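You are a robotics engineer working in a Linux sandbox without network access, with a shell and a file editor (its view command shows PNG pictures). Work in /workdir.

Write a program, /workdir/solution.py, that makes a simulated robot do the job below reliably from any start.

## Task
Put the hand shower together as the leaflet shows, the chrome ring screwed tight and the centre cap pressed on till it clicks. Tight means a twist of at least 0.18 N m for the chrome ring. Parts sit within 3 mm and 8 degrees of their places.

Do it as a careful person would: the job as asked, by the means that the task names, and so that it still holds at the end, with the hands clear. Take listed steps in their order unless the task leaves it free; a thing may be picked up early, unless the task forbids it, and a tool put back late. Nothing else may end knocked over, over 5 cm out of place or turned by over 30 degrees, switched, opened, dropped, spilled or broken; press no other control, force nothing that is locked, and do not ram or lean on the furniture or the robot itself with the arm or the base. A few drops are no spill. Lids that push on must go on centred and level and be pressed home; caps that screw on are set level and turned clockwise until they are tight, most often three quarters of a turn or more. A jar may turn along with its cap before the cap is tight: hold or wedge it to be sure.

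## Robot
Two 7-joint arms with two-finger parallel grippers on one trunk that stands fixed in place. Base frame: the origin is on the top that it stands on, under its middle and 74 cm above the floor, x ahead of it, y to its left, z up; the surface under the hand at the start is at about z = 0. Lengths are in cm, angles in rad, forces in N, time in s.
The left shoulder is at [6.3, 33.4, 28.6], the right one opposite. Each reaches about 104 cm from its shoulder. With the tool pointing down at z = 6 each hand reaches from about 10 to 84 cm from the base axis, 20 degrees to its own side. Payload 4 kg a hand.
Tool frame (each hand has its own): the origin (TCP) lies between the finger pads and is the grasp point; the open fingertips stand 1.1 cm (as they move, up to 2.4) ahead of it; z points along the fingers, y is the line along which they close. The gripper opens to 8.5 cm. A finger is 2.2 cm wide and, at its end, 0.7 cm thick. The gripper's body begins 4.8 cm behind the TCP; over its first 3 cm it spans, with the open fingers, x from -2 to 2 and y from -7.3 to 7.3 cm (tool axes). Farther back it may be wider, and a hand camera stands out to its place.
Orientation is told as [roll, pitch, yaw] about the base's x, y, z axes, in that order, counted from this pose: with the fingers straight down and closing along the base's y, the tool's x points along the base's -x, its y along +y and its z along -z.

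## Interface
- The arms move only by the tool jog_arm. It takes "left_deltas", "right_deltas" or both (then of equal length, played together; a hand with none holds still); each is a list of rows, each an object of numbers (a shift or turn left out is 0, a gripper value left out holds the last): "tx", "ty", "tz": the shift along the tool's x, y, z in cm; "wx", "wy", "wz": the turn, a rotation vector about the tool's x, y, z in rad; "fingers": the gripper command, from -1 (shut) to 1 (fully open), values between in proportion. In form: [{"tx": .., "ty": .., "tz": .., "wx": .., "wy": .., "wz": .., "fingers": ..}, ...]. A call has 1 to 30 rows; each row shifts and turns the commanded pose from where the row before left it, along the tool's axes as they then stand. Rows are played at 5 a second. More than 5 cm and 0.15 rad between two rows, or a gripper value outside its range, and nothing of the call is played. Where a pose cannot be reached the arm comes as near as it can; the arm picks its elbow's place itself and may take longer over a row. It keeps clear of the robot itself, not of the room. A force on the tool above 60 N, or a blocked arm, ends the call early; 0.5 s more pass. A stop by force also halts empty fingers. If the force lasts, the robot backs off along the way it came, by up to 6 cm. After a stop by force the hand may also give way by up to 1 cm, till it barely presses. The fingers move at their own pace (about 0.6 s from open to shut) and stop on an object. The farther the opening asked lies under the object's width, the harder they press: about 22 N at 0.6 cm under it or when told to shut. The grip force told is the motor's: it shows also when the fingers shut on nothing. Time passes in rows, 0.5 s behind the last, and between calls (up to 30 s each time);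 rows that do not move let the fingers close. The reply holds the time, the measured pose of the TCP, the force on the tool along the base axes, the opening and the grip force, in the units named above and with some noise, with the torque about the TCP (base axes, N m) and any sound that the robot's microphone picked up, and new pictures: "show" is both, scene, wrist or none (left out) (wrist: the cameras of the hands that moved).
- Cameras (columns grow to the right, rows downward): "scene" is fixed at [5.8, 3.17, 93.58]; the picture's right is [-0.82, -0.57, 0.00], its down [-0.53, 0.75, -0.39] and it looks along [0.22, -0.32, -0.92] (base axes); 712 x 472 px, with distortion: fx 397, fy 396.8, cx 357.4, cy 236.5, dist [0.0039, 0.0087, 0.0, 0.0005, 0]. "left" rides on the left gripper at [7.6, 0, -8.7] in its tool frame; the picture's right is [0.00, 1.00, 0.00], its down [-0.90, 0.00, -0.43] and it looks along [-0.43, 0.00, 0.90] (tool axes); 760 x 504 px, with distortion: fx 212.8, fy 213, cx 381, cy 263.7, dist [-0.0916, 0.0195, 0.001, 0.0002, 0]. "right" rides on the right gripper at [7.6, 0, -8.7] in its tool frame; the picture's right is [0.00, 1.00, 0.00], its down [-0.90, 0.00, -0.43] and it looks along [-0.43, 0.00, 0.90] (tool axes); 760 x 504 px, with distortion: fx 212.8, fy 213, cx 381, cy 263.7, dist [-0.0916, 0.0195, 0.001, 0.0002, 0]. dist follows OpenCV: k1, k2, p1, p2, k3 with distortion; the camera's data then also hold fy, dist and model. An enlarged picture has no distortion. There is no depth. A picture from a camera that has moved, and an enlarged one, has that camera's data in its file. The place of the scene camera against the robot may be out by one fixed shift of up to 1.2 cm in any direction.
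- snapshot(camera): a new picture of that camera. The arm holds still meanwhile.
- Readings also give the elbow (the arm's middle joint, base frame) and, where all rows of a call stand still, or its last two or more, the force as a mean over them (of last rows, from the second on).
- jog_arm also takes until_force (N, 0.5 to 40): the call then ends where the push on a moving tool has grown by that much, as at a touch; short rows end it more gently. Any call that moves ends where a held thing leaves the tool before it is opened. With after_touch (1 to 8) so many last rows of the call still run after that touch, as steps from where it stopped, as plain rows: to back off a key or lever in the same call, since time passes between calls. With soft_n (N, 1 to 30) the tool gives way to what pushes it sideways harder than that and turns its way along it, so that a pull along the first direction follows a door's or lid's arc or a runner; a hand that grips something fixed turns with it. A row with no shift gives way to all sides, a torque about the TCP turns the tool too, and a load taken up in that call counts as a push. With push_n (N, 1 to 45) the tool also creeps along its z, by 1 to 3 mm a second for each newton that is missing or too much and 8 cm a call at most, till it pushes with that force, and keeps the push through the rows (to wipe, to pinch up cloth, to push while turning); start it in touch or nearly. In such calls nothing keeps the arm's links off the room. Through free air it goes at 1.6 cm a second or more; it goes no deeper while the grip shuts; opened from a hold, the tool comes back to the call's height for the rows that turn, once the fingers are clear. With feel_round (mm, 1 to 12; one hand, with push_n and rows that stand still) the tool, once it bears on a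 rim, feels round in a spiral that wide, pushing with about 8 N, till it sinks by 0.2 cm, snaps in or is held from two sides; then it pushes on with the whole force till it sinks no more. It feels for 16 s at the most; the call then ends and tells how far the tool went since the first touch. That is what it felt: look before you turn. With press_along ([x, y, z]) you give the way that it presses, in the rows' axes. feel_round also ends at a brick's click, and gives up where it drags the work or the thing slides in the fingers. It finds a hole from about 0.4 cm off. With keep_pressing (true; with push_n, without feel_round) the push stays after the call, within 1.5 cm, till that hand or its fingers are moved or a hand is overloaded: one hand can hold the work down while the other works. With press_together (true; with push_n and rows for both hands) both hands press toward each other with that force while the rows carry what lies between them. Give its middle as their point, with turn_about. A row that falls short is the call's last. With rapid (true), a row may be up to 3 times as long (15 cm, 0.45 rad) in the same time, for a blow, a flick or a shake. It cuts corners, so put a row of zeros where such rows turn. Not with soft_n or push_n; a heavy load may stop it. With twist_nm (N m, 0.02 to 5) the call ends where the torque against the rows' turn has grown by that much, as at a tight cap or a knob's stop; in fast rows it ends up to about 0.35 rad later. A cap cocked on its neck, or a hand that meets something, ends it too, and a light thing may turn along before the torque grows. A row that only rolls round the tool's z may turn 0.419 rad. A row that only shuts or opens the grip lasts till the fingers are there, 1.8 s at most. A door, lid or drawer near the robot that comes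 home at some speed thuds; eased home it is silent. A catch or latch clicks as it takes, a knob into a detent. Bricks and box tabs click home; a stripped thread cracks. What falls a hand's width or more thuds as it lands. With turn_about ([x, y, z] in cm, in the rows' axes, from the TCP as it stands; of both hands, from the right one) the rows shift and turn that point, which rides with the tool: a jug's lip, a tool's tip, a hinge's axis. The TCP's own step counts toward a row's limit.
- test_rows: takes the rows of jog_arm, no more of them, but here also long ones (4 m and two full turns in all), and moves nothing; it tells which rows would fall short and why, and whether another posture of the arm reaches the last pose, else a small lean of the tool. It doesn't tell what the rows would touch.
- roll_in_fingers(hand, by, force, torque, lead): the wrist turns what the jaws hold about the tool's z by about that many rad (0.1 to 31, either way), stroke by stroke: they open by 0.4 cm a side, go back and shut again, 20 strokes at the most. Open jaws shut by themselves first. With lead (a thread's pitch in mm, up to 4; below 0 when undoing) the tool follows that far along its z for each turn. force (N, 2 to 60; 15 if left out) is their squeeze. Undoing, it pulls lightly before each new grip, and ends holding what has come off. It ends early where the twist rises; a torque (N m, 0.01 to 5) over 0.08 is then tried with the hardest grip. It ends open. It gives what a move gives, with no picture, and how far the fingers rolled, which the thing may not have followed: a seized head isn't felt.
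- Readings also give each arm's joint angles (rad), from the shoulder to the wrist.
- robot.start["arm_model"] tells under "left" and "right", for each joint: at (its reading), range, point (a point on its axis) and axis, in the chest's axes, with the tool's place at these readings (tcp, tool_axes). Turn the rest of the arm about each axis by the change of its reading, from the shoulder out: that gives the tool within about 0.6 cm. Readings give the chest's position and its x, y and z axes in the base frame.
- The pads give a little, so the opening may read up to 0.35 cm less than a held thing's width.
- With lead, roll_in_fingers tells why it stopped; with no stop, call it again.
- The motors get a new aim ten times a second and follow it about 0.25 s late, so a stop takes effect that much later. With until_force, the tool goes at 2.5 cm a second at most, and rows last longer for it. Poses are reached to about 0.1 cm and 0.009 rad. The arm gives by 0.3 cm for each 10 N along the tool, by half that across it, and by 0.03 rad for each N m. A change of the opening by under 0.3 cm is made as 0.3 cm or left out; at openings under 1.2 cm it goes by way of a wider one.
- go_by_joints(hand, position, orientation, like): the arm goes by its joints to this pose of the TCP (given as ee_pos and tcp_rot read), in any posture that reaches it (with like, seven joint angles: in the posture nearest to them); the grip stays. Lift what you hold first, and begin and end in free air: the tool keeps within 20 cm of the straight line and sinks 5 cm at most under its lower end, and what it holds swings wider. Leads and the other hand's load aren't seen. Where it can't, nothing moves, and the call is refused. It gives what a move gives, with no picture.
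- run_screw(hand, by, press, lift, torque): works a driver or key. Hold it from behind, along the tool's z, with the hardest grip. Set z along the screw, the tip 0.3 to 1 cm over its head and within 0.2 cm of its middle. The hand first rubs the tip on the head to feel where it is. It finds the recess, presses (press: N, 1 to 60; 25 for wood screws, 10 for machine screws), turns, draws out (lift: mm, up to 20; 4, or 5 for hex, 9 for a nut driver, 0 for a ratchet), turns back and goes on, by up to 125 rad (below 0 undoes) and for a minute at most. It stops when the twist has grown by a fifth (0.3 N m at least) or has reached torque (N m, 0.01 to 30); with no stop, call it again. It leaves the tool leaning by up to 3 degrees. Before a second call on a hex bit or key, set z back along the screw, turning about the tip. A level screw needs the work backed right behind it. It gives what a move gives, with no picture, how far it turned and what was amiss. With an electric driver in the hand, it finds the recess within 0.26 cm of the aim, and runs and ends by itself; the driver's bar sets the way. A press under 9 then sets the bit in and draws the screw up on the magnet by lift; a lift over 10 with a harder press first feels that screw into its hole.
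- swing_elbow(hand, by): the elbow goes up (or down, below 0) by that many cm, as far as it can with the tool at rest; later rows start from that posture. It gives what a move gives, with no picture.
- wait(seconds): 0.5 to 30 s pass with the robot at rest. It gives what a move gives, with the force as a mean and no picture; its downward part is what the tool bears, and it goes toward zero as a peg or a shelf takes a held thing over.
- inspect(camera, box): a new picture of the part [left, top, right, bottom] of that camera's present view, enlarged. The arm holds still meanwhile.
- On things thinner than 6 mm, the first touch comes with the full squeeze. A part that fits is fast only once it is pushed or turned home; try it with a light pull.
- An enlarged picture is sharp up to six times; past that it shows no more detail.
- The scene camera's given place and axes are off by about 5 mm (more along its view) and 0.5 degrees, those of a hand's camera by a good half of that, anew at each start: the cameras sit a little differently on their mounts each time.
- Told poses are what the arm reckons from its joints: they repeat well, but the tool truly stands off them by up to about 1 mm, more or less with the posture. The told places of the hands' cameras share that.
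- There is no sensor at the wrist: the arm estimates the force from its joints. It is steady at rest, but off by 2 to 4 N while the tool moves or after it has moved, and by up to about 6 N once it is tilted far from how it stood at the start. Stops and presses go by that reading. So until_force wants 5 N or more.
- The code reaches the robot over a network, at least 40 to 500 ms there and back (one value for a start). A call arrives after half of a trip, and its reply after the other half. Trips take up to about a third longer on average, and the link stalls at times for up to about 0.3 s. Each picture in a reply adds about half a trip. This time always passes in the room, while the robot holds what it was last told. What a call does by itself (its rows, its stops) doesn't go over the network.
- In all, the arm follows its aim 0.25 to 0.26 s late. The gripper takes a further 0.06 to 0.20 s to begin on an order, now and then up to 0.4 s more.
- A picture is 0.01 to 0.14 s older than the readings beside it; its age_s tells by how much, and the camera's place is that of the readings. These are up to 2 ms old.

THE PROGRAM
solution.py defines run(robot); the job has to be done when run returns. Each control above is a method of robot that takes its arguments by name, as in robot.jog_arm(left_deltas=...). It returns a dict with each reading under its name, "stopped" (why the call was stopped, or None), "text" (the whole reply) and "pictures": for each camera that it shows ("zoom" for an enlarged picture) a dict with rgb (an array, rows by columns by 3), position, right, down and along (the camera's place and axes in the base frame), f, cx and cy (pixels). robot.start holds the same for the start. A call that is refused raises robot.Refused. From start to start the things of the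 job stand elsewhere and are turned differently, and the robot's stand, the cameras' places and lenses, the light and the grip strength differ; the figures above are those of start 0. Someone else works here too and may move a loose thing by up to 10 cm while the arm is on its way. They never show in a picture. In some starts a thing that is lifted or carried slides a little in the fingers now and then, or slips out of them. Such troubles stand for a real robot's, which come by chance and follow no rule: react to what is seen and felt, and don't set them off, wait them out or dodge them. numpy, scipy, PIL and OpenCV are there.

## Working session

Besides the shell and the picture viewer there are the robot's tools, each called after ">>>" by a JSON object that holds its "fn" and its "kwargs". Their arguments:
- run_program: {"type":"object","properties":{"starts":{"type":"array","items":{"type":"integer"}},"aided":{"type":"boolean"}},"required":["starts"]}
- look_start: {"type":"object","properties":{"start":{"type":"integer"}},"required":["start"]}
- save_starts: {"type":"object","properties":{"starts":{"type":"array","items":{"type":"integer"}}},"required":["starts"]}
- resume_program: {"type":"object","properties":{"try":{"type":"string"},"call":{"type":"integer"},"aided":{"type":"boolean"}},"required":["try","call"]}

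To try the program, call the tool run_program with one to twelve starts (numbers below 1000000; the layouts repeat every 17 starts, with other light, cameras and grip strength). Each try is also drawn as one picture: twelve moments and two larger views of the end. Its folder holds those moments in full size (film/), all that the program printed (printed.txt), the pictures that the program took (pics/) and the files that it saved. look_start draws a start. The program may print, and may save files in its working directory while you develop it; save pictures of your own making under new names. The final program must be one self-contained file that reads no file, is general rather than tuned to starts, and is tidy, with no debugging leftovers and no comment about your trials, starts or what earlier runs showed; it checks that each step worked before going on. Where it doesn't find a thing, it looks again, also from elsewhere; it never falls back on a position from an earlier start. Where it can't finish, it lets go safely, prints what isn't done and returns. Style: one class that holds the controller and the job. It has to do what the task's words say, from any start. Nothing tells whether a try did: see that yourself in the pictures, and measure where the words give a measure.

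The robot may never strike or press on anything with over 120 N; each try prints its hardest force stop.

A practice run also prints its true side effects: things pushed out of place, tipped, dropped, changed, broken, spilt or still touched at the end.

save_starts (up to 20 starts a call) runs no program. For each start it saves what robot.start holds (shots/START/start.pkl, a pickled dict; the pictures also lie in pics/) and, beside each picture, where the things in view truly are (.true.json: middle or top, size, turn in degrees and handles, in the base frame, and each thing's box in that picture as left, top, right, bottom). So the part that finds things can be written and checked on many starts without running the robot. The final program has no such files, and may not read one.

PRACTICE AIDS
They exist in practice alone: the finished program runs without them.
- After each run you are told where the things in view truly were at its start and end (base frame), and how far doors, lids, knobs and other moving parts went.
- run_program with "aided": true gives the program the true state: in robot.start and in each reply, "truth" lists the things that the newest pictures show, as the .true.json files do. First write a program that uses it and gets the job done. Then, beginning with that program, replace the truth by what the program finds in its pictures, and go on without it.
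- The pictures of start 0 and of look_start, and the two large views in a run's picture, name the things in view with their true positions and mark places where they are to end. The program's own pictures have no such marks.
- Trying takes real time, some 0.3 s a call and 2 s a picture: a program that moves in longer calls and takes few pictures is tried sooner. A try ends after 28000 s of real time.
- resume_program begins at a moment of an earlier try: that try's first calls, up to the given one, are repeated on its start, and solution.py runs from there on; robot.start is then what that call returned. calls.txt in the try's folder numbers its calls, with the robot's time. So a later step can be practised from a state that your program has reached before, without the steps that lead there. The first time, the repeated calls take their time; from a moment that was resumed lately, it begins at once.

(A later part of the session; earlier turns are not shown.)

>>> {"fn": "run_program", "kwargs": {"starts": [6], "aided": true}}

```text
start 6: the program ran to its end; ended at 1 s after 6 calls; force stops 0; side effects: none; picture: runs/002_start6/film.png
truly, at the start (base frame, cm): shower handle middle [57.6, -1.2, 3.4], turned -168.0 degrees; seal ring middle [19.4, 10.3, 1.3], turned -2.0 degrees; inlet strainer middle [54.2, -19.3, 0.8], turned 145.0 degrees; diverter disc middle [27.8, -7.9, 0.5], turned 174.0 degrees; pulse wheel middle [43.0, -3.2, 0.5], turned 83.0 degrees; spray chamber middle [68.0, 11.4, 0.7], turned -106.0 degrees; nozzle plate middle [27.0, 11.0, 1.4], turned 0.0 degrees; chrome ring middle [83.4, 2.1, 1.8], turned -40.0 degrees; centre cap middle [38.9, -0.2, 0.6], turned 13.0 degrees; leaflet middle [54.8, 28.6, 13.3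], turned -3.0 degrees
truly, at the end (base frame, cm): shower handle middle [57.6, -1.2, 3.4], turned -168.0 degrees; seal ring middle [19.4, 10.3, 1.3], turned -2.0 degrees; inlet strainer middle [54.2, -19.3, 0.8], turned 145.0 degrees; diverter disc middle [27.8, -7.9, 0.5], turned 174.0 degrees; pulse wheel middle [43.0, -3.2, 0.5], turned 83.0 degrees; spray chamber middle [68.0, 11.4, 0.7], turned -106.0 degrees; nozzle plate middle [27.0, 11.0, 1.4], turned 0.0 degrees; chrome ring middle [83.4, 2.1, 1.8], turned -40.0 degrees; centre cap middle [38.9, -0.2, 0.6], turned 13.0 degrees; leaflet middle [54.8, 28.6, 13.3], turned -3.0 degrees
.0, 19.3, 26.5], 'yaw': -3.0, 'tilt': 0, 'foot_top_z': [0.0, 26.5]}]
['Refused', 'start']
{'position': array([100.24, -65.23,  68.3 ]), 'right': array([0.7825, 0.6227, 0.    ]), 'down': array([ 0.3459, -0.4346, -0.8316]), 'along': array([-0.5178,  0.6507, -0.5554]), 'f': 2981.3, 'cx': -130.8, 'cy': 790.2, 'age_s': 0.064, 'rgb': (475, 712, 3)}
4.75 times; it has an f, cx and cy of its own
dict_keys(['stopped', 'text', '4.75 times; it has an f, cx and cy of its own', 'truth', 'pictures'])
{'position': array([100.24, -65.23,  68.3 ]), 'right': array([0.7825, 0.6227, 0.    ]), 'down': array([ 0.3459, -0.4346, -0.8316]), 'along': array([-0.5178,  0.6507, -0.5554]), 'f': 2978.9, 'cx': -615.7, 'cy': 694.7, 'age_s': 0.081, 'rgb': (475, 712, 3)}
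4.74 times; it has an f, cx and cy of its own
dict_keys(['stopped', 'text', '4.74 times; it has an f, cx and cy of its own', 'truth', 'pictures'])
{'position': array([100.24, -65.23,  68.3 ]), 'right': array([0.7825, 0.6227, 0.    ]), 'down': array([ 0.3459, -0.4346, -0.8316]), 'along': array([-0.5178,  0.6507, -0.5554]), 'f': 3308.2, 'cx': -52.5, 'cy': 561.3, 'age_s': 0.051, 'rgb': (475, 712, 3)}
5.27 times; it has an f, cx and cy of its own
dict_keys(['stopped', 'text', '5.27 times; it has an f, cx and cy of its own', 'truth', 'pictures'])
{'position': array([100.24, -65.23,  68.3 ]), 'right': array([0.7825, 0.6227, 0.    ]), 'down': array([ 0.3459, -0.4346, -0.8316]), 'along': array([-0.5178,  0.6507, -0.5554]), 'f': 3311.1, 'cx': -632.2, 'cy': 403.4, 'age_s': 0.088, 'rgb': (475, 712, 3)}
5.27 times; it has an f, cx and cy of its own
dict_keys(['stopped', 'text', '5.27 times; it has an f, cx and cy of its own', 'truth', 'pictures'])
{'position': array([100.24, -65.23,  68.3 ]), 'right': array([0.7825, 0.6227, 0.    ]), 'down': array([ 0.3459, -0.4346, -0.8316]), 'along': array([-0.5178,  0.6507, -0.5554]), 'f': 3722.9, 'cx': -15.0, 'cy': 335.1, 'age_s': 0.059, 'rgb': (475, 712, 3)}
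5.93 times; it has an f, cx and cy of its own
dict_keys(['stopped', 'text', '5.93 times; it has an f, cx and cy of its own', 'truth', 'pictures'])
{'position': array([100.24, -65.23,  68.3 ]), 'right': array([0.7825, 0.6227, 0.    ]), 'down': array([ 0.3459, -0.4346, -0.8316]), 'along': array([-0.5178,  0.6507, -0.5554]), 'f': 3311.1, 'cx': -500.7, 'cy': 139.7, 'age_s': 0.096, 'rgb': (475, 712, 3)}
5.27 times; it has an f, cx and cy of its own
dict_keys(['stopped', 'text', '5.27 times; it has an f, cx and cy of its own', 'truth', 'pictures'])
```

```bash
cd /workdir; ls -R runs/002_start6; cat runs/002_start6/calls.txt; head -c 600 runs/002_start6/printed.txt; python3 -c "
import cv2,numpy as np,glob
f=sorted(glob.glob('runs/002_start6/pics/*zoom*.png'))
ims=[cv2.imread(x) for x in f]
cv2.imwrite('v/a.png',np.vstack([np.hstack(ims[2*i:2*i+2]) for i in range(3)]))
"
```

```text
runs/002_start6:
calls.txt
film
film.png
pics
printed.txt
solution.py

runs/002_start6/film:
00_0s.png
01_0s.png
02_0s.png
03_0s.png
04_0s.png
05_0s.png
06_1s.png
07_1s.png
08_1s.png
09_1s.png
10_1s.png
11_1s.png

runs/002_start6/pics:
000_left.json
000_left.png
000_right.json
000_right.png
000_scene.json
000_scene.png
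001_zoom.json
001_zoom.png
002_zoom.json
002_zoom.png
003_zoom.json
003_zoom.png
004_zoom.json
004_zoom.png
005_zoom.json
005_zoom.png
006_zoom.json
006_zoom.png
1 0.1 s inspect
2 0.5 s inspect
3 0.6 s inspect
4 0.8 s inspect
5 1.0 s inspect
6 1.1 s inspect
/workdir/runs/002_start6
[{'name': 'shower handle', 'centre': [57.6, -1.2, 3.4], 'size': [21.9, 5.8, 6.7], 'yaw': -168.0, 'tilt': 0, 'foot_top_z': [0.0, 6.7]}, {'name': 'seal ring', 'centre': [19.4, 10.3, 1.3], 'size': [5.7, 5.7, 0.4], 'yaw': -2.0, 'tilt': 0, 'foot_top_z': [1.1, 1.5]}, {'name': 'inlet strainer', 'centre': [54.2, -19.3, 0.8], 'size': [1.0, 1.0, 1.6], 'yaw': 145.0, 'tilt': 0, 'foot_top_z': [0.0, 1.7]}, {'name': 'diverter disc', 'centre': [27.8, -7.9, 0.5], 'size': [4.8, 4.8, 1.0], 'yaw': 174.0, 'tilt': 0, 'foot_top_z': [0.0, 1.0]}, {'name': 'pulse wheel', 'centre': [43.0, -3.2, 
```

View /workdir/v/a.png

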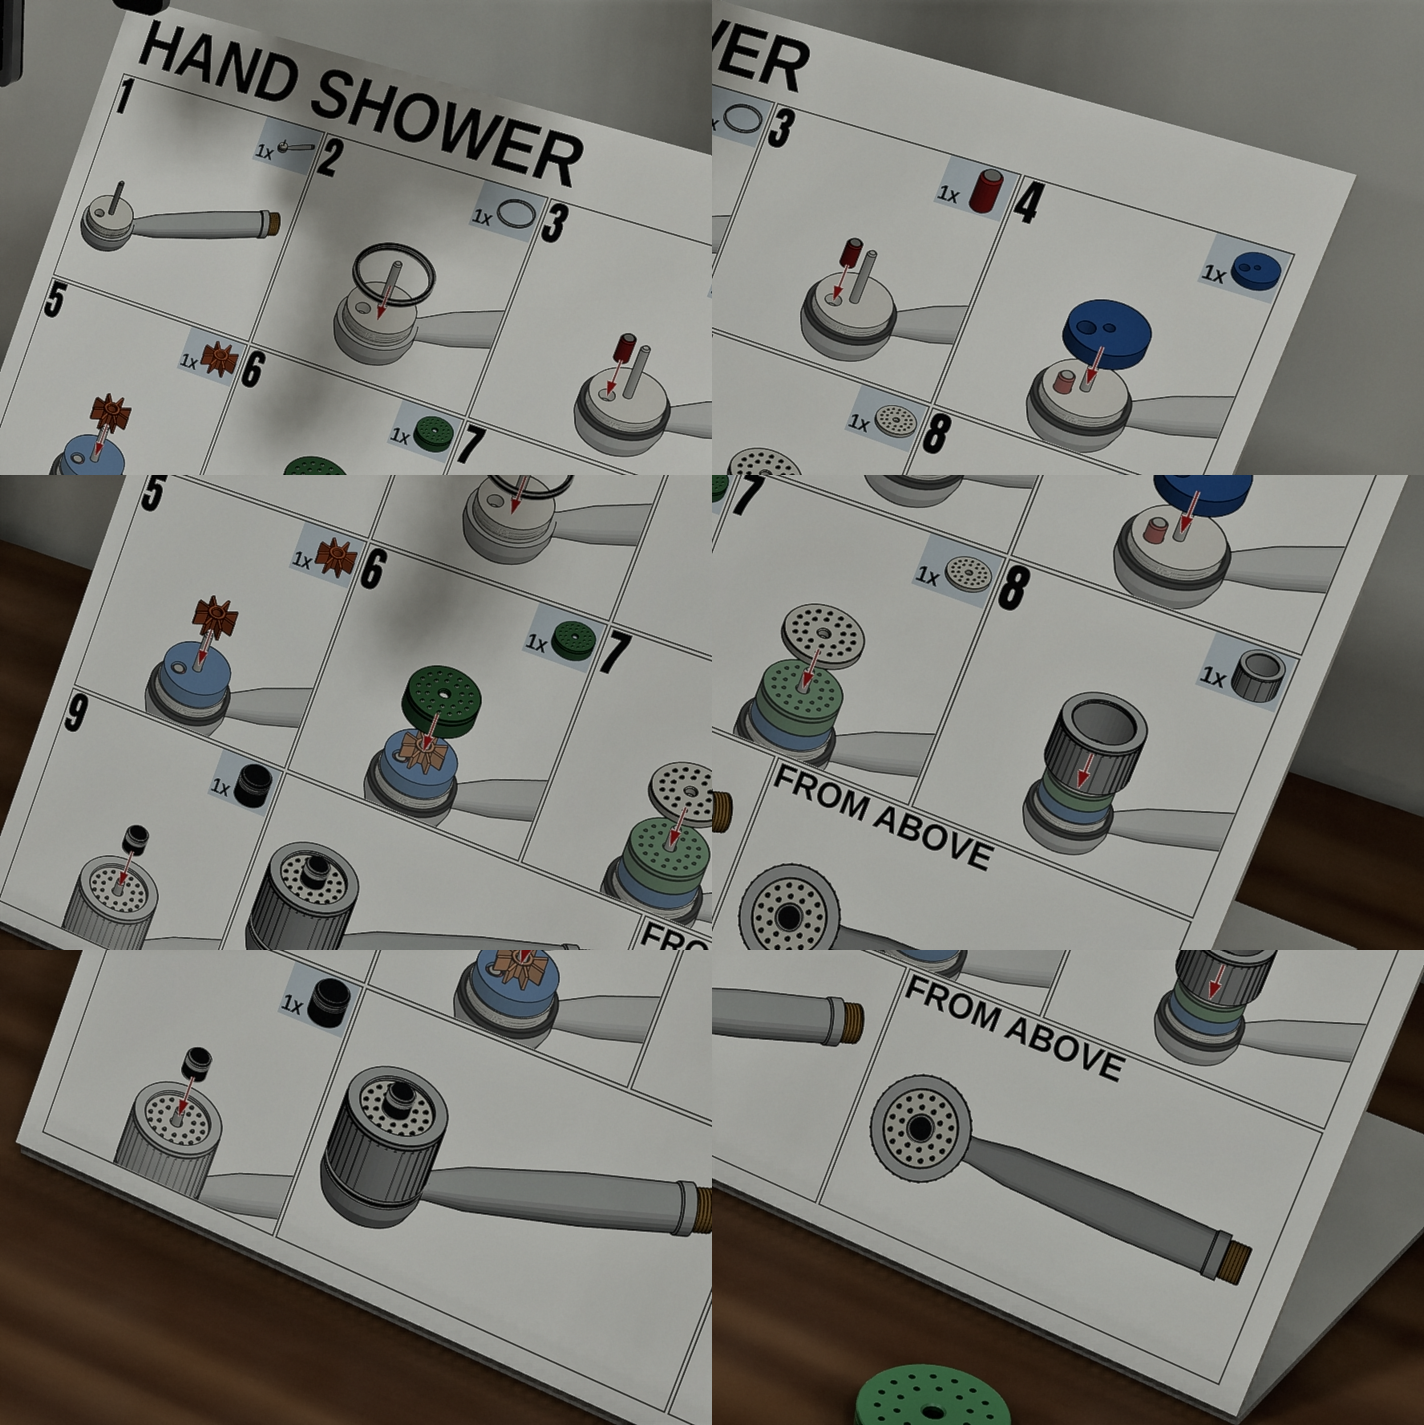

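```bash
cd /workdir; cat > solution.py <<'EOF'
import numpy as np, cv2, pickle, time, os, sys
def proj(p,X):
    d=np.asarray(X)-p['position']
    z=d@p['along']
    return p['cx']+p['f']*(d@p['right'])/z, p['cy']+p['f']*(d@p['down'])/z
def run(robot):
    st=robot.start
    p=st['pictures']['scene']
    for t in st['truth']:
        if t['name']=='leaflet': continue
        c=np.array(t['centre'])
        pts=[c]
        if t['name']=='shower handle':
            a=np.radians(t['yaw']); d=np.array([np.cos(a),np.sin(a),0])
            pts=[c-8*d,c+6*d-[0,0,2]]
        for c in pts:
            u,v=proj(p,c)
            r=robot.inspect(camera='scene',box=[int(u-45),int(v-30),int(u+45),int(v+30)])
            print(t['name'],r['text'],r['pictures']['zoom']['f'])
EOF
```

```text
(no output)
```

>>> {"fn": "run_program", "kwargs": {"starts": [9], "aided": true}}

```text
start 9: the program ran to its end; ended at 4 s after 10 calls; force stops 0; side effects: none; picture: runs/003_start9/film.png
truly, at the start (base frame, cm): shower handle middle [24.7, -8.4, 3.4], turned -34.0 degrees; seal ring middle [14.1, 22.6, 1.3], turned -45.0 degrees; inlet strainer middle [36.1, -16.9, 0.8], turned 101.0 degrees; diverter disc middle [30.9, 11.7, 0.5], turned 79.0 degrees; pulse wheel middle [11.9, 13.3, 0.5], turned 86.0 degrees; spray chamber middle [44.5, -4.1, 0.7], turned -74.0 degrees; nozzle plate middle [20.1, 17.2, 1.4], turned -36.0 degrees; chrome ring middle [35.5, 1.0, 1.8], turned -46.0 degrees; centre cap middle [43.6, -21.8, 0.6], turned 145.0 degrees; leaflet middle [49.7, 20.1, 13.3], turned -50.0 degrees
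truly, at the end (base frame, cm): shower handle middle [24.7, -8.4, 3.4], turned -34.0 degrees; seal ring middle [14.1, 22.6, 1.3], turned -45.0 degrees; inlet strainer middle [36.1, -16.9, 0.8], turned 101.0 degrees; diverter disc middle [30.9, 11.7, 0.5], turned 79.0 degrees; pulse wheel middle [11.9, 13.3, 0.5], turned 86.0 degrees; spray chamber middle [44.5, -4.1, 0.7], turned -74.0 degrees; nozzle plate middle [20.1, 17.2, 1.4], turned -36.0 degrees; chrome ring middle [35.5, 1.0, 1.8], turned -46.0 degrees; centre cap middle [43.6, -21.8, 0.6], turned 145.0 degrees; leaflet middle [49.7, 20.1, 13.3], turned -50.0 degrees
shower handle 7.91 times; it has an f, cx and cy of its own 4966.7
shower handle 7.90 times; it has an f, cx and cy of its own 4962.3
seal ring 7.91 times; it has an f, cx and cy of its own 4968.9
inlet strainer 7.90 times; it has an f, cx and cy of its own 4962.3
diverter disc 7.90 times; it has an f, cx and cy of its own 4962.3
pulse wheel 7.90 times; it has an f, cx and cy of its own 4962.3
spray chamber 7.90 times; it has an f, cx and cy of its own 4962.3
nozzle plate 7.91 times; it has an f, cx and cy of its own 4968.9
chrome ring 7.90 times; it has an f, cx and cy of its own 4962.3
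centre cap 7.91 times; it has an f, cx and cy of its own 4968.9
```

```bash
cd /workdir; cat > mont.py <<'EOF'
import cv2,numpy as np,sys,glob,os
def mont(files,out,cols=2,w=712,gamma=1.0):
    ims=[]
    for x in files:
        im=cv2.imread(x) if isinstance(x,str) else x
        h=int(w*2/3)
        s=min(w/im.shape[1],h/im.shape[0])
        im=cv2.resize(im,None,fx=s,fy=s,interpolation=cv2.INTER_AREA if s<1 else cv2.INTER_CUBIC)
        c=np.zeros((h,w,3),np.uint8); c[:min(h,im.shape[0]),:min(w,im.shape[1])]=im[:h,:w]
        if gamma!=1: c=(255*(c/255.)**gamma).astype(np.uint8)
        if isinstance(x,str): cv2.putText(c,os.path.basename(x)[:-4],(4,16),0,0.55,(0,255,255),1)
        ims.append(c)
    while len(ims)%cols: ims.append(ims[0]*0)
    cv2.imwrite(out,np.vstack([np.hstack(ims[i:i+cols]) for i in range(0,len(ims),cols)]))
if __name__=='__main__':
    cols=int(sys.argv[1]); w=int(sys.argv[2]); g=float(sys.argv[3])
    mont(sys.argv[4:],'/workdir/v/a.png',cols,w,g)
EOF
python3 mont.py 3 600 0.6 runs/003_start9/pics/00[1-4,6-9]_zoom.png runs/003_start9/pics/010_zoom.png
```

```text
(no output)
```

View /workdir/v/a.png

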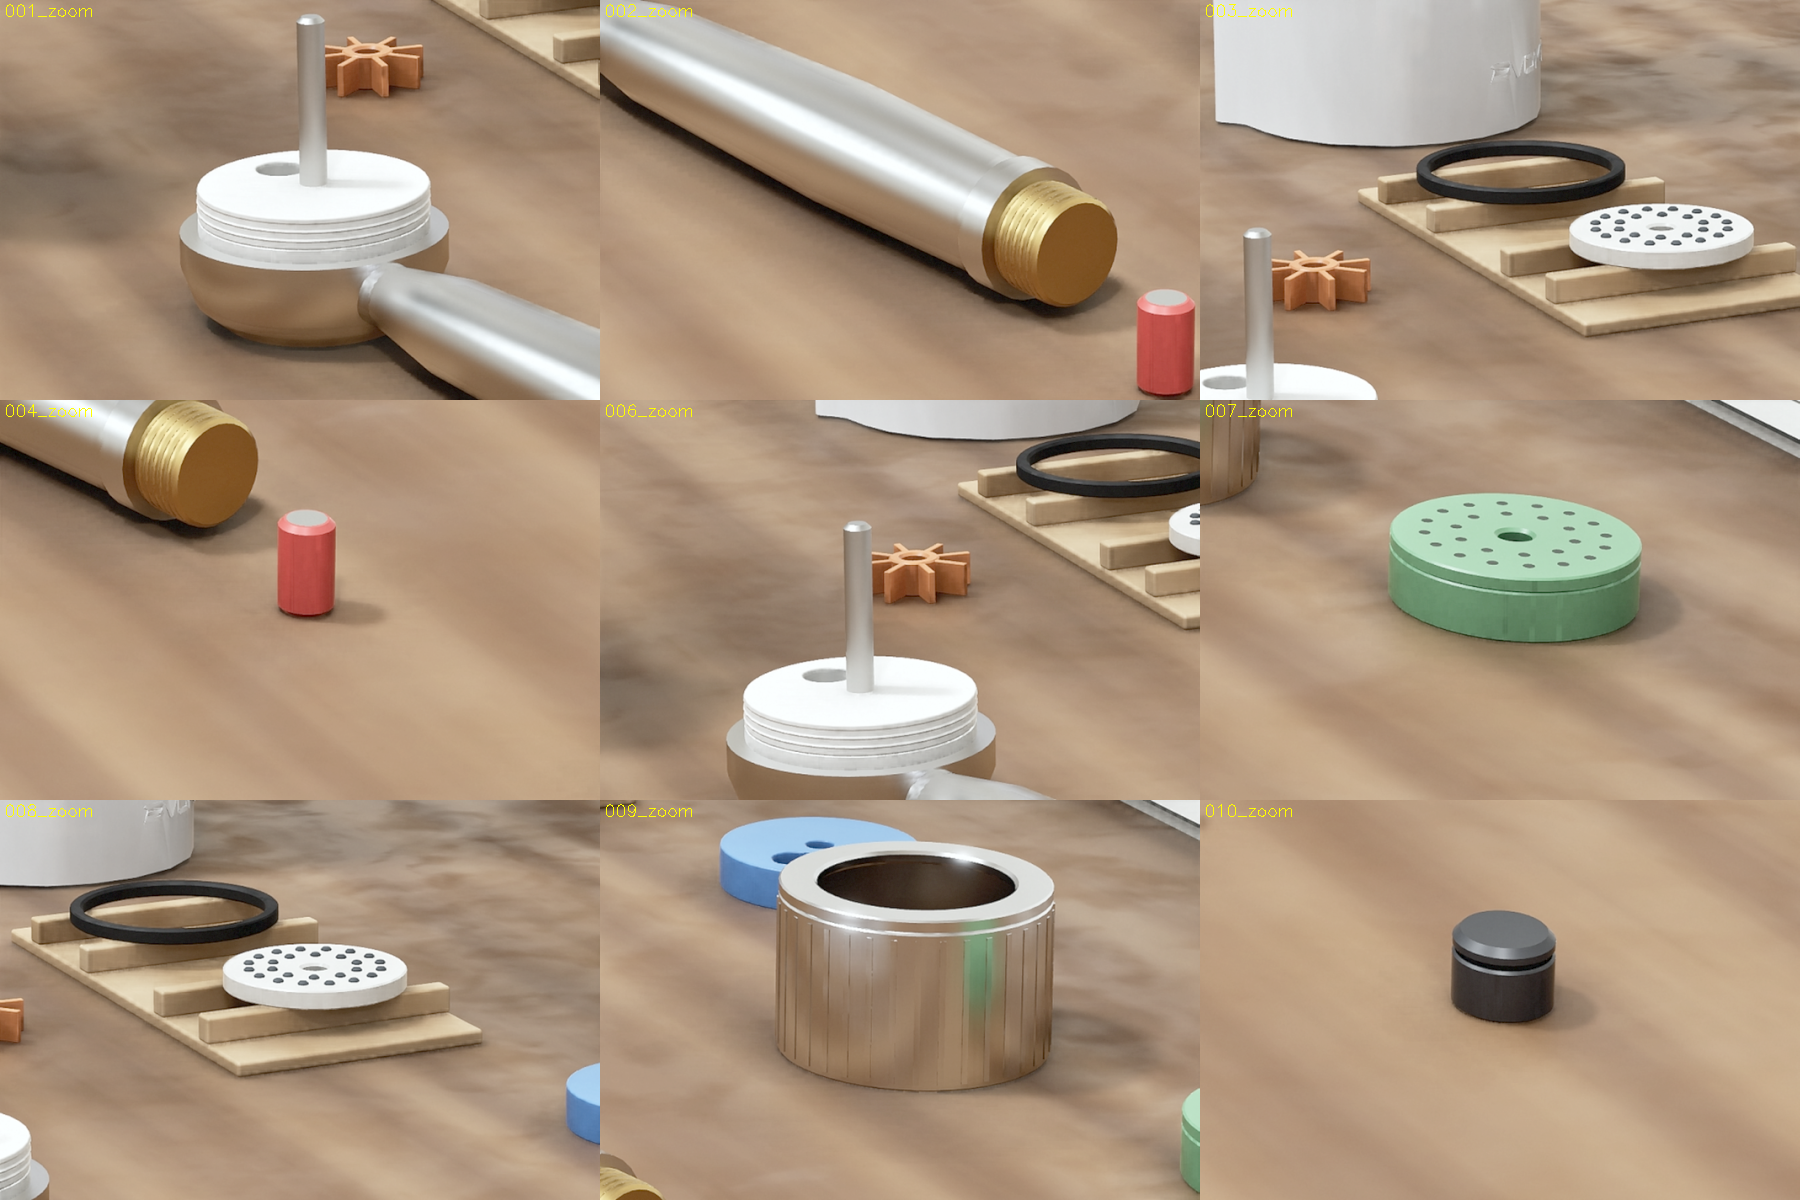

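```bash
cd /workdir; cat > dev0.py <<'EOF'
import numpy as np, cv2, pickle, time, os, sys
from scipy.spatial.transform import Rotation as Rot
R0=np.diag([-1.,1,-1])
def proj(p,X):
    d=np.asarray(X,float)-p['position']
    z=d@p['along']; x=d@p['right']/z; y=d@p['down']/z
    if 'dist' in p:
        k1,k2,p1,p2,k3=p['dist']; r2=x*x+y*y; g=1+k1*r2+k2*r2*r2+k3*r2**3
        x,y=x*g+2*p1*x*y+p2*(r2+2*x*x), y*g+p1*(r2+2*y*y)+2*p2*x*y
    return np.stack([p['cx']+p['f']*x, p['cy']+p.get('fy',p['f'])*y],-1)
def down(yaw,tilt=0): return Rot.from_euler('z',yaw).as_matrix()@Rot.from_euler('y',-tilt).as_matrix()@R0
class D:
    def __init__(s,robot):
        s.r=robot; s.st=dict(robot.start); s.cmd={}; s.log=[]
        for h in ('left','right'): s.cmd[h]=s.pose(h)
        s.cam={h:robot.start['pictures'][h] for h in robot.start.get('pictures',{})}
        s.T={t['name']:t for t in robot.start.get('truth',[])}
    def pose(s,h):
        return np.array(s.st[h+'_ee_pos']), Rot.from_euler('xyz',s.st[h+'_tcp_rot']).as_matrix()@R0
    def upd(s,r):
        s.st.update(r)
        for t in r.get('truth',[]): s.T[t['name']]=t
        return r
    def rows(s,h,p,R,step=4.0,ang=0.14,frm=None):
        p0,Ra=frm or s.cmd[h]; p=np.array(p,float)
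        w=Rot.from_matrix(Ra.T@R).as_rotvec()
        n=int(max(1,np.ceil(np.linalg.norm(p-p0)/step),np.ceil(np.linalg.norm(w)/ang)))
        out=[]
        for i in range(n):
            Ri=Ra@Rot.from_rotvec(w*i/n).as_matrix()
            t=Ri.T@(p-p0)/n
            out.append(dict(zip(('tx','ty','tz','wx','wy','wz'),map(float,[*t,*(w/n)]))))
        return out
    def move(s,h,p,R=None,step=4.0,fingers=None,verbose=False,**kw):
        s.cmd[h]=s.pose(h)
        R=s.cmd[h][1] if R is None else R
        rows=s.rows(h,p,R,step)
        if fingers is not None: rows[0]['fingers']=fingers
        for i in range(0,len(rows),30):
            r=s.upd(s.r.jog_arm(**{h+'_deltas':rows[i:i+30]},**kw))
            if r['stopped']: print('STOP',r['stopped']); break
        q,Q=s.pose(h)
        if verbose: print('move',h,np.round(p,2),'err',np.round(q-p,3),np.round(Rot.from_matrix(Q@R.T).as_rotvec(),4),'F',s.st[h+'_ft_force'],'w',s.st[h+'_width'],s.st[h+'_finger_force'],'t',s.st['time'])
        return r
    def grip(s,h,w):
        r=s.upd(s.r.jog_arm(**{h+'_deltas':[{'fingers':float(np.clip(w/4.25-1,-1,1))}]}))
        print('grip',w,'->',s.st[h+'_width'],s.st[h+'_finger_force'],s.st[h+'_ft_force'],r['stopped'])
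        return r
    def campose(s,h):
        p,R=s.pose(h); c=dict(s.cam[h])
        c['position']=p+R@[7.6,0,-8.7]; c['right']=R@[0,1,0]; c['down']=R@[-.9025,0,-.4308]; c['along']=R@[-.4308,0,.9025]
        return c
    def zoom(s,h,X,half=63,tag=''):
        c=s.campose(h) if h!='scene' else s.cam['scene']
        u,v=proj(c,X)
        H,W=c['rgb'].shape[:2]
        u=np.clip(u,half,W-half); v=np.clip(v,half*2/3,H-half*2/3)
        r=s.r.inspect(camera=h,box=[int(u-half),int(v-half*2/3),int(u+half),int(v+half*2/3)])
        for t in r.get('truth',[]): s.T[t['name']]=t
        p=r['pictures']['zoom']
        s.log.append(dict(tag=tag,pic=p,pose=s.pose(h) if h!='scene' else None,h=h,X=X,T=dict(s.T)))
        return p
    def save(s): pickle.dump(s.log,open('log.pkl','wb'))
EOF
cat > solution.py <<'EOF'
import sys; sys.path.insert(0,'/workdir')
from dev0 import *
def run(robot):
    d=D(robot); h='right'
    d.move('left',[35,30,35],down(0),verbose=True)
    r=d.move(h,[30,-15,20],down(0),verbose=True)
    print(r['text'])
    for k in range(3):
        r=d.upd(robot.jog_arm(right_deltas=[{}])); print(d.st['right_ee_pos'],d.st['right_tcp_rot'],d.st['time'])
    for k in range(3):
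        d.move(h,[30,-15,20],down(0),verbose=True)
    for k in range(4):
        r=d.upd(robot.jog_arm(right_deltas=[{'tx':0.02}])); print(d.st['right_ee_pos'],d.st['right_tcp_rot'])
    r=robot.test_rows(right_deltas=[{'tx':-30},{'tx':-15},{'tx':-15}]); print(r)
    r=robot.test_rows(right_deltas=[{'wz':2},{'wz':2},{'wz':2}]); print(r)
    r=robot.test_rows(right_deltas=[{'tx':3}]); print(r)
    d.move(h,[30,-15,6],down(0),verbose=True)
    for w in (8.5,5.7,4.7,3.0,1.3,0):
        d.move(h,[30,-15,3.2],down(0),verbose=True)
        d.grip(h,w)
        r=d.move(h,[30,-15,0.2],down(0),step=0.1,until_force=6,verbose=True)
        if w==8.5: print(r['text'])
        r=d.upd(robot.wait(seconds=0.5)); print(d.st['right_ee_pos'],d.st['right_ft_force'])
    d.move(h,[30,-15,12],down(0),fingers=1,verbose=True)
    for n in ['spray chamber','centre cap','chrome ring','pulse wheel']:
        c=np.array(d.T[n]['centre']); top=d.T[n]['foot_top_z'][1]
        d.move(h,[c[0],c[1],12],down(0))
        d.move(h,[c[0],c[1],top+4],down(0),verbose=True)
        d.zoom(h,c,tag=n)
        d.move(h,[c[0]+5,c[1],top+4],down(0))
        d.zoom(h,c,half=80,tag=n)
        d.move(h,[c[0]+5,c[1],12],down(0))
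    d.save()
EOF
```

```text
(no output)
```

>>> {"fn": "run_program", "kwargs": {"starts": [1], "aided": true}}

```text
start 1: the program ran to its end; ended at 78 s after 65 calls; force stops 0; side effects: none; picture: runs/004_start1/film.png
truly, at the start (base frame, cm): shower handle middle [44.1, -10.8, 3.4], turned -165.0 degrees; seal ring middle [46.0, 16.0, 1.3], turned -90.0 degrees; inlet strainer middle [55.3, 9.0, 0.8], turned -61.0 degrees; diverter disc middle [26.3, 23.2, 0.5], turned -17.0 degrees; pulse wheel middle [37.8, -1.3, 0.5], turned 162.0 degrees; spray chamber middle [27.7, -25.8, 0.7], turned 46.0 degrees; nozzle plate middle [45.5, 8.4, 1.4], turned -90.0 degrees; chrome ring middle [44.0, -34.0, 1.8], turned -101.0 degrees; centre cap middle [22.1, -7.9, 0.6], turned -167.0 degrees; leaflet middle [67.7, -13.7, 13.3], turned -90.0 degrees
truly, at the end (base frame, cm): shower handle middle [44.1, -10.8, 3.4], turned -165.0 degrees; seal ring middle [46.0, 16.0, 1.3], turned -90.0 degrees; inlet strainer middle [55.3, 9.0, 0.8], turned -61.0 degrees; diverter disc middle [26.3, 23.2, 0.5], turned -17.0 degrees; pulse wheel middle [37.8, -1.3, 0.5], turned 162.0 degrees; spray chamber middle [27.7, -25.8, 0.7], turned 46.0 degrees; nozzle plate middle [45.5, 8.4, 1.4], turned -90.0 degrees; chrome ring middle [44.0, -34.0, 1.8], turned -101.0 degrees; centre cap middle [22.1, -7.9, 0.6], turned -167.0 degrees; leaflet middle [67.7, -13.7, 13.3], turned -90.0 degrees
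, 0.6]
move right [ 30.  -15.    3.2] err [-0.01 -0.01  0.05] [ 0.002  0.005 -0.002] F [-0.3, -0.9, -1.3] w 5.71 0.1 t 30.3
grip 4.7 -> 4.72 0.1 [-0.6, -0.9, -0.9] None
STOP stopped in row 13 (right hand): the force on the tool changed by as much as was asked; the commanded pose now lies on the row's line, as far along as the tool got
move right [ 30.  -15.    0.2] err [ 0.02 -0.01  1.94] [ 0.     0.005 -0.002] F [-1.4, -1.4, 0.2] w 4.72 0.0 t 34.5
[30.03, -15.01, 2.14] [-1.5, -1.5, 0.1]
move right [ 30.  -15.    3.2] err [-0.08  0.01  0.06] [ 0.    -0.005  0.005] F [-1.0, -1.3, -1.6] w 4.72 0.1 t 36.5
grip 3.0 -> 3.0 0.0 [-0.9, -1.4, -1.7] None
STOP stopped in row 10 (right hand): the force on the tool changed by as much as was asked; the commanded pose now lies on the row's line, as far along as the tool got
move right [ 30.  -15.    0.2] err [-0.11 -0.02  2.17] [ 0.    -0.003  0.005] F [-0.4, 0.1, 1.1] w 3.04 0.0 t 40.1
[29.9, -15.02, 2.37] [-0.4, 0.0, 0.9]
move right [ 30.  -15.    3.2] err [ 0.06 -0.05  0.01] [ 0.002  0.004 -0.003] F [-1.2, -1.3, -1.4] w 3.04 0.1 t 42.1
grip 1.3 -> 1.32 0.1 [-0.8, -1.3, -1.1] None
STOP stopped in row 10 (right hand): the force on the tool changed by as much as was asked; the commanded pose now lies on the row's line, as far along as the tool got
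move right [ 30.  -15.    0.2] err [0.08 0.01 2.25] [ 0.002  0.004 -0.003] F [-1.4, -0.9, 1.5] w 1.32 0.0 t 45.9
[30.08, -14.99, 2.45] [-1.4, -1.2, 1.5]
move right [ 30.  -15.    3.2] err [-0.07  0.01 -0.03] [ 0.002  0.004 -0.003] F [-0.8, -0.5, 0.3] w 1.32 0.0 t 47.8
grip 0 -> 0.0 32.5 [-0.8, -0.6, 0.6] None
STOP stopped in row 11 (right hand): the force on the tool changed by as much as was asked; the commanded pose now lies on the row's line, as far along as the tool got
move right [ 30.  -15.    0.2] err [-0.04  0.    2.2 ] [-0.    -0.002 -0.002] F [0.4, 0.0, 1.1] w 0.0 32.0 t 52.0
[29.95, -15.0, 2.41] [0.3, 0.2, 0.7]
move right [ 30 -15  12] err [-0.06  0.04  0.  ] [ 0.003 -0.002  0.   ] F [-0.7, -1.2, -0.6] w 8.53 0.0 t 54.3
move right [ 27.7 -25.8   5.3] err [ 0.05 -0.01  0.01] [0.004 0.    0.   ] F [-1.7, -1.1, 0.6] w 8.53 0.1 t 56.6
move right [22.1 -7.9  5.2] err [ 0.    0.05 -0.01] [0.    0.002 0.   ] F [-0.7, -0.8, -0.9] w 8.53 0.0 t 63.5
move right [ 44.  -34.    7.7] err [-0.01  0.13 -0.03] [-0.009  0.002  0.002] F [-1.0, -1.2, 1.1] w 8.53 0.1 t 69.2
move right [37.8 -1.3  4.9] err [ 0.02 -0.02  0.03] [-0.     0.002  0.002] F [-2.2, -0.9, -1.2] w 8.53 0.0 t 76.0
```

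```bash
cd /workdir; head -c 6000 runs/004_start1/printed.txt; python3 mont.py 4 480 0.7 runs/004_start1/pics/*zoom.png
```

```text
move left [35 30 35] err [0.01 0.   0.01] [-0.002  0.     0.   ] F [0.5, 0.8, -0.8] w 8.53 0.1 t 2.2
move right [ 30 -15  20] err [-0.05 -0.02  0.08] [-0.002 -0.004 -0.   ] F [-0.2, -0.8, -0.4] w 8.53 0.1 t 3.9
time: 3.9
left_ee_pos: [35.03, 29.97, 35.0]
left_tcp_rot: [0.0, 0.0, 0.0]
left_ft_force: [0.8, 1.1, -0.8]
left_wrist_torque: [-0.12, 0.22, -0.02]
left_width: 8.53
left_finger_force: 0.1
left_joint angles: [-0.234, -0.038, -0.316, 1.756, -0.012, 1.422, 3.061]
left_elbow: [4.09, 33.1, 70.61]
right_ee_pos: [29.95, -15.02, 20.08]
right_tcp_rot: [-0.002, -0.004, 0.0]
right_ft_force: [-0.2, -0.8, -0.4]
right_wrist_torque: [0.15, 0.02, -0.09]
right_width: 8.53
right_finger_force: 0.1
right_joint angles: [-0.021, 0.188, -0.759, 2.091, 0.168, 0.918, 2.311]
right_elbow: [13.4, -33.88, 70.02]
right joints allow a turn about the tool's z of: [5.585, -2.094]
chest position: [0.0, 0.01, 28.57]
chest axes: [[1.0, 0.0, 0.0], [0.0, 1.0, 0.0], [0.0, 0.0, 1.0]]
[30.04, -15.04, 20.07] [-0.002, -0.002, 0.0] 4.7
[30.04, -15.04, 20.07] [-0.002, -0.002, 0.0] 5.5
[30.04, -15.04, 20.07] [-0.002, -0.002, 0.0] 6.3
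move right [ 30 -15  20] err [-0.06  0.01 -0.03] [-0.002 -0.002 -0.   ] F [-0.4, -0.9, 0.0] w 8.53 0.1 t 7.2
move right [ 30 -15  20] err [ 0.06  0.09 -0.01] [0.    0.007 0.   ] F [-0.8, -0.8, 0.3] w 8.53 0.0 t 8.0
move right [ 30 -15  20] err [ 0.01 -0.03 -0.04] [ 0.007 -0.003  0.   ] F [-0.3, -0.4, 1.0] w 8.53 0.0 t 8.8
[29.96, -15.08, 19.98] [0.007, -0.003, 0.0]
[29.96, -15.07, 19.97] [0.007, -0.003, 0.0]
[29.96, -15.07, 19.97] [0.007, -0.003, 0.0]
[29.84, -15.04, 19.95] [0.007, -0.003, 0.0]
{'stopped': None, 'text': 'right hand would fall short: row 2, 3 (row 2: joint 4 at its end (1 is at the shoulder); short by 1.0 cm and 0.0 rad; no clear posture reaches the last pose from here)', 'right hand would fall short': 'row 2, 3 (row 2: joint 4 at its end (1 is at the shoulder); short by 1.0 cm and 0.0 rad; no clear posture reaches the last pose from here)', 'truth': [{'name': 'shower handle', 'centre': [44.1, -10.8, 3.4], 'size': [21.9, 5.8, 6.7], 'yaw': -165.0, 'tilt': 0, 'foot_top_z': [0.0, 6.7]}, {'name': 'seal ring', 'centre': [46.0, 16.0, 1.3], 'size': [5.7, 5.7, 0.4], 'yaw': -90.0, 'tilt': 0, 'foot_top_z': [1.1, 1.5]}, {'name': 'inlet strainer', 'centre': [55.3, 9.0, 0.8], 'size': [1.0, 1.0, 1.6], 'yaw': -61.0, 'tilt': 0, 'foot_top_z': [0.0, 1.7]}, {'name': 'diverter disc', 'centre': [26.3, 23.2, 0.5], 'size': [4.8, 4.8, 1.0], 'yaw': -17.0, 'tilt': 0, 'foot_top_z': [0.0, 1.0]}, {'name': 'pulse wheel', 'centre': [37.8, -1.3, 0.5], 'size': [3.0, 3.0, 0.9], 'yaw': 162.0, 'tilt': 0, 'foot_top_z': [0.0, 0.9]}, {'name': 'spray chamber', 'centre': [27.7, -25.8, 0.7], 'size': [4.6, 4.6, 1.3], 'yaw': 46.0, 'tilt': 0, 'foot_top_z': [0.0, 1.3]}, {'name': 'nozzle plate', 'centre': [45.5, 8.4, 1.4], 'size': [4.6, 4.6, 0.5], 'yaw': -90.0, 'tilt': 0, 'foot_top_z': [1.1, 1.6]}, {'name':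 'chrome ring', 'centre': [44.0, -34.0, 1.8], 'size': [5.7, 5.7, 3.7], 'yaw': -101.0, 'tilt': 0, 'foot_top_z': [0.0, 3.7]}, {'name': 'centre cap', 'centre': [22.1, -7.9, 0.6], 'size': [1.6, 1.6, 1.2], 'yaw': -167.0, 'tilt': 0, 'foot_top_z': [0.0, 1.2]}, {'name': 'leaflet', 'centre': [67.7, -13.7, 13.3], 'size': [42.0, 19.3, 26.5], 'yaw': -90.0, 'tilt': 0, 'foot_top_z': [0.0, 26.5]}], 'pictures': {}}
{'stopped': None, 'text': 'every row is in reach', 'every row is in reach': '', 'truth': [{'name': 'shower handle', 'centre': [44.1, -10.8, 3.4], 'size': [21.9, 5.8, 6.7], 'yaw': -165.0, 'tilt': 0, 'foot_top_z': [0.0, 6.7]}, {'name': 'seal ring', 'centre': [46.0, 16.0, 1.3], 'size': [5.7, 5.7, 0.4], 'yaw': -90.0, 'tilt': 0, 'foot_top_z': [1.1, 1.5]}, {'name': 'inlet strainer', 'centre': [55.3, 9.0, 0.8], 'size': [1.0, 1.0, 1.6], 'yaw': -61.0, 'tilt': 0, 'foot_top_z': [0.0, 1.7]}, {'name': 'diverter disc', 'centre': [26.3, 23.2, 0.5], 'size': [4.8, 4.8, 1.0], 'yaw': -17.0, 'tilt': 0, 'foot_top_z': [0.0, 1.0]}, {'name': 'pulse wheel', 'centre': [37.8, -1.3, 0.5], 'size': [3.0, 3.0, 0.9], 'yaw': 162.0, 'tilt': 0, 'foot_top_z': [0.0, 0.9]}, {'name': 'spray chamber', 'centre': [27.7, -25.8, 0.7], 'size': [4.6, 4.6, 1.3], 'yaw': 46.0, 'tilt': 0, 'foot_top_z': [0.0, 1.3]}, {'name': 'nozzle plate', 'centre': [45.5, 8.4, 1.4], 'size': [4.6, 4.6, 0.5], 'yaw': -90.0, 'tilt': 0, 'foot_top_z': [1.1, 1.6]}, {'name': 'chrome ring', 'centre': [44.0, -34.0, 1.8], 'size': [5.7, 5.7, 3.7], 'yaw': -101.0, 'tilt': 0, 'foot_top_z': [0.0, 3.7]}, {'name': 'centre cap', 'centre': [22.1, -7.9, 0.6], 'size': [1.6, 1.6, 1.2], 'yaw': -167.0, 'tilt': 0, 'foot_top_z': [0.0, 1.2]}, {'name': 'leaflet', 'centre': [67.7, -13.7, 13.3], 'size': [42.0, 19.3, 26.5], 'yaw': -90.0, 'tilt': 0, 'foot_top_z': [0.0, 26.5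]}], 'pictures': {}}
{'stopped': None, 'text': 'every row is in reach', 'every row is in reach': '', 'truth': [{'name': 'shower handle', 'centre': [44.1, -10.8, 3.4], 'size': [21.9, 5.8, 6.7], 'yaw': -165.0, 'tilt': 0, 'foot_top_z': [0.0, 6.7]}, {'name': 'seal ring', 'centre': [46.0, 16.0, 1.3], 'size': [5.7, 5.7, 0.4], 'yaw': -90.0, 'tilt': 0, 'foot_top_z': [1.1, 1.5]}, {'name': 'inlet strainer', 'centre': [55.3, 9.0, 0.8], 'size': [1.0, 1.0, 1.6], 'yaw': -61.0, 'tilt': 0, 'foot_top_z': [0.0, 1.7]}, {'name': 'diverter disc', 'centre': [26.3, 23.2, 0.5], 'size': [4.8, 4.8, 1.0], 'yaw': -17.0, 'tilt': 0, 'foot_top_z': [0.0, 1.0]}, {'name': 'pulse wheel', 'centre': [37.8, -1.3, 0.5], 'size': [3.0, 3.0, 0.9], 'yaw': 162.0, 'tilt': 0, 'foot_top_z': [0.0, 0.9]}, {'name': 'spray chamber', 'centre': [27.7, -25.8, 0.7], 'size': [4.6, 4.6, 1.3], 'yaw': 46.0, 'tilt': 0, 'foot_top_z': [0.0, 1.3]}, {'name': 'nozzle plate', 'centre': [45.5, 8.4, 1.4], 'size': [4.6, 4.6, 0.5], 'yaw': -90.0, 'tilt': 0, 'foot_top_z': [1.1, 1.6]}, {'name': 'chrome ring', 'centre': [44.0, -34.0, 1.8], 'size': [5.7, 5.7, 3.7], 'yaw': -101.0, 'tilt': 0, 'foot_top_z': [0.0, 3.7]}, {'name': 'centre cap', 'centre': [22.1, -7.9, 0.6], 'size': [1.6, 1.6, 1.2], 'yaw': -167.0, 'tilt': 0, 'foot_top_z': [
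```

View /workdir/v/a.png

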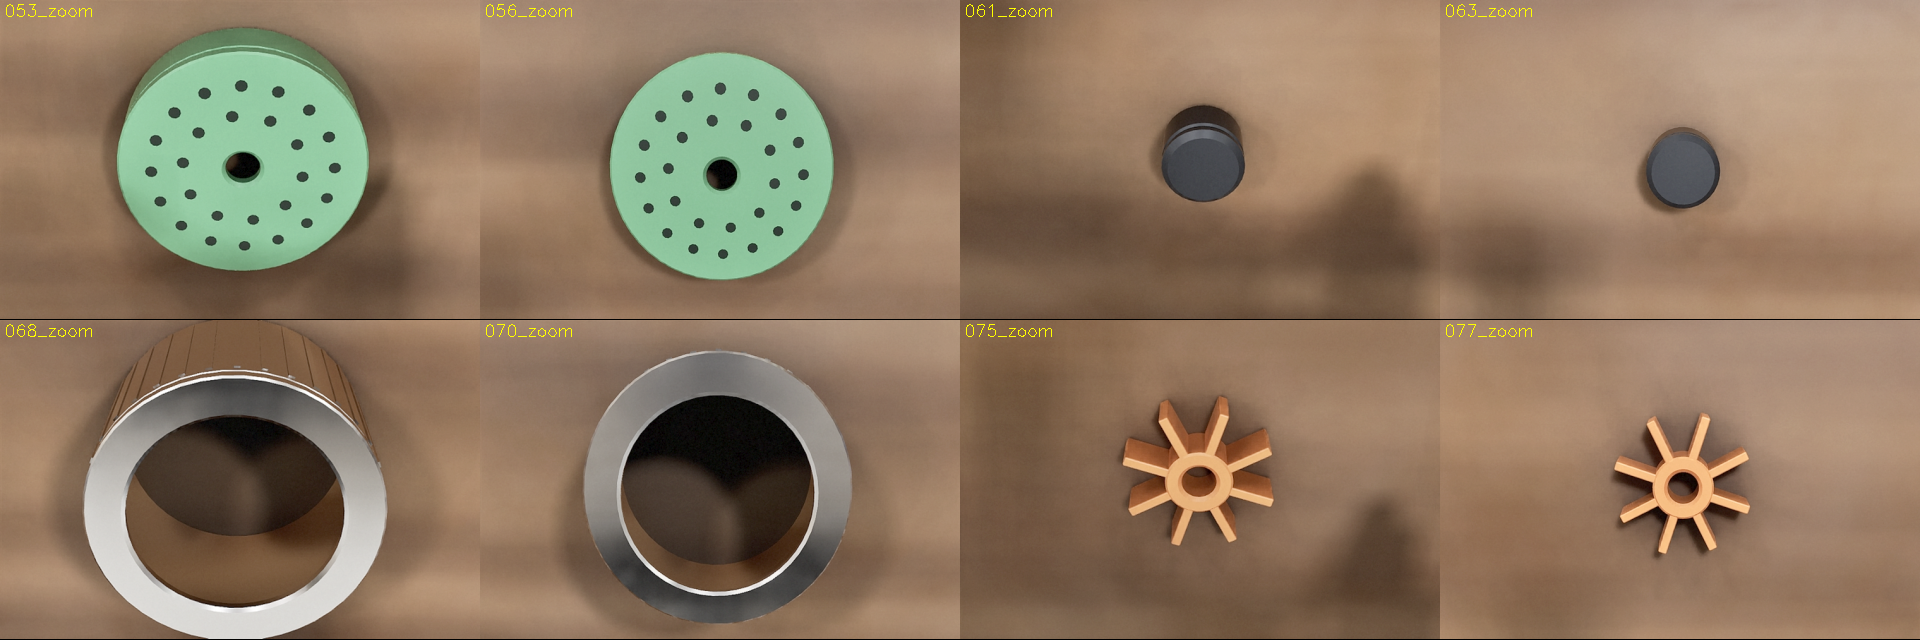

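```bash
cd /workdir; grep -v "^{" runs/004_start1/printed.txt | sed -n 32,70p | cut -c1-250; cat > solution.py <<'EOF'
import sys; sys.path.insert(0,'/workdir')
from dev0 import *
def run(robot):
    d=D(robot); h='right'
    d.move(h,[30,-15,20],down(0),verbose=True)
    def seq(name,rowsets,**kw):
        print('--',name)
        p0,R=d.pose(h); c=np.zeros(3)
        for rows in rowsets:
            r=d.upd(robot.jog_arm(right_deltas=rows,**kw))
            for x in rows: c+=[x.get('tx',0),x.get('ty',0),x.get('tz',0)]
            p,Q=d.pose(h)
            print(np.round(c,2),'err',np.round(R0.T@(p-p0)-c,2),d.st['right_tcp_rot'],d.st['right_ft_force'],d.st['time'],d.st['right_joint angles'])
    seq('still',[[{}]]*2)
    seq('tz .3',[[{'tz':.3}]]*8)
    seq('tz .05',[[{'tz':.05}]]*8)
    seq('tx .02',[[{'tx':.02}]]*12)
    seq('tx -.02',[[{'tx':-.02}]]*12)
    seq('ty .05',[[{'ty':.05}]]*8)
    seq('tz 1 back and forth',[[{'tz':1}],[{'tz':-1}]]*4)
    seq('tz 1 slow',[[{'tz':.1}]*10,[{'tz':-.1}]*10]*3)
    seq('tz 1 still',[[{'tz':1},{},{},{}],[{'tz':-1},{},{},{}]]*3)
    seq('until force',[[{'tz':.3}]]*6,until_force=8)
    seq('soft',[[{'tz':.3}]]*6,soft_n=5)
EOF
```

```text
[29.84, -15.04, 19.95] [0.007, -0.003, 0.0]
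move right [ 30 -15   6] err [-0.01 -0.04 -0.04] [-0.001  0.002 -0.004] F [-0.3, -0.5, -0.4] w 8.53 0.2 t 14.1
move right [ 30.  -15.    3.2] err [ 0.05 -0.07  0.08] [-0.002 -0.     0.007] F [-1.4, -1.2, -0.3] w 8.53 0.1 t 14.9
grip 8.5 -> 8.53 0.0 [-1.3, -0.8, -0.7] None
STOP stopped in row 25 (right hand): the force on the tool changed by as much as was asked; the commanded pose now lies on the row's line, as far along as the tool got
move right [ 30.  -15.    0.2] err [0.04 0.   0.87] [-0.    -0.002 -0.001] F [-0.5, -0.6, 1.3] w 8.53 0.3 t 21.4
time: 21.4
left_ee_pos: [35.03, 29.97, 35.0]
left_tcp_rot: [0.0, 0.0, 0.0]
left_ft_force: [0.8, 1.0, -0.8]
left_wrist_torque: [-0.11, 0.23, -0.01]
left_width: 8.53
left_finger_force: 0.0
left_joint angles: [-0.234, -0.038, -0.316, 1.756, -0.012, 1.422, 3.061]
left_elbow: [4.09, 33.1, 70.61]
right_ee_pos: [30.04, -15.0, 1.07]
right_tcp_rot: [0.0, -0.002, -0.001]
right_ft_force: [-0.5, -0.6, 1.3]
right_wrist_torque: [0.09, 0.05, 0.07]
right_width: 8.53
right_finger_force: 0.3
right_joint angles: [0.438, 0.639, -0.271, 2.335, 0.726, 0.244, 1.773]
right_elbow: [28.83, -22.9, 62.5]
right joints allow a turn about the tool's z of: [6.283, -1.92]
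chest position: [0.0, 0.01, 28.57]
chest axes: [[1.0, 0.0, 0.0], [0.0, 1.0, 0.0], [0.0, 0.0, 1.0]]
stopped in row 25 (right hand): the force on the tool changed by as much as was asked; the commanded pose now lies on the row's line, as far along as the tool got
[30.06, -14.99, 1.07] [-0.6, -0.3, 0.9]
move right [ 30.  -15.    3.2] err [-0.06 -0.02  0.08] [-0.002 -0.004 -0.001] F [-0.9, -2.0, -0.9] w 8.53 0.1 t 23.3
grip 5.7 -> 5.71 0.0 [-1.1, -1.2, -0.9] None
STOP stopped in row 16 (right hand): the force on the tool changed by as much as was asked; the commanded pose now lies on the row's line, as far along as the tool got
move right [ 30.  -15.    0.2] err [ 0.02 -0.01  1.74] [-0.002 -0.002 -0.001] F [0.0, -1.3, 0.6] w 5.71 0.1 t 28.4
[30.02, -15.01, 1.94] [-0.4, -1.4, 0.6]
move right [ 30.  -15.    3.2] err [-0.01 -0.01  0.05] [ 0.002  0.005 -0.002] F [-0.3, -0.9, -1.3] w 5.71 0.1 t 30.3
grip 4.7 -> 4.72 0.1 [-0.6, -0.9, -0.9] None
STOP stopped in row 13 (right hand): the force on the tool changed by as much as was asked; the commanded pose now lies on the row's line, as far along as the tool got
move right [ 30.  -15.    0.2] err [ 0.02 -0.01  1.94] [ 0.     0.005 -0.002] F [-1.4, -1.4, 0.2] w 4.72 0.0 t 34.5
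[30.03, -15.01, 2.14] [-1.5, -1.5, 0.1]
move right [ 30.  -15.    3.2] err [-0.08  0.01  0.06] [ 0.    -0.005  0.005] F [-1.0, -1.3, -1.6] w 4.72 0.1 t 36.5
```

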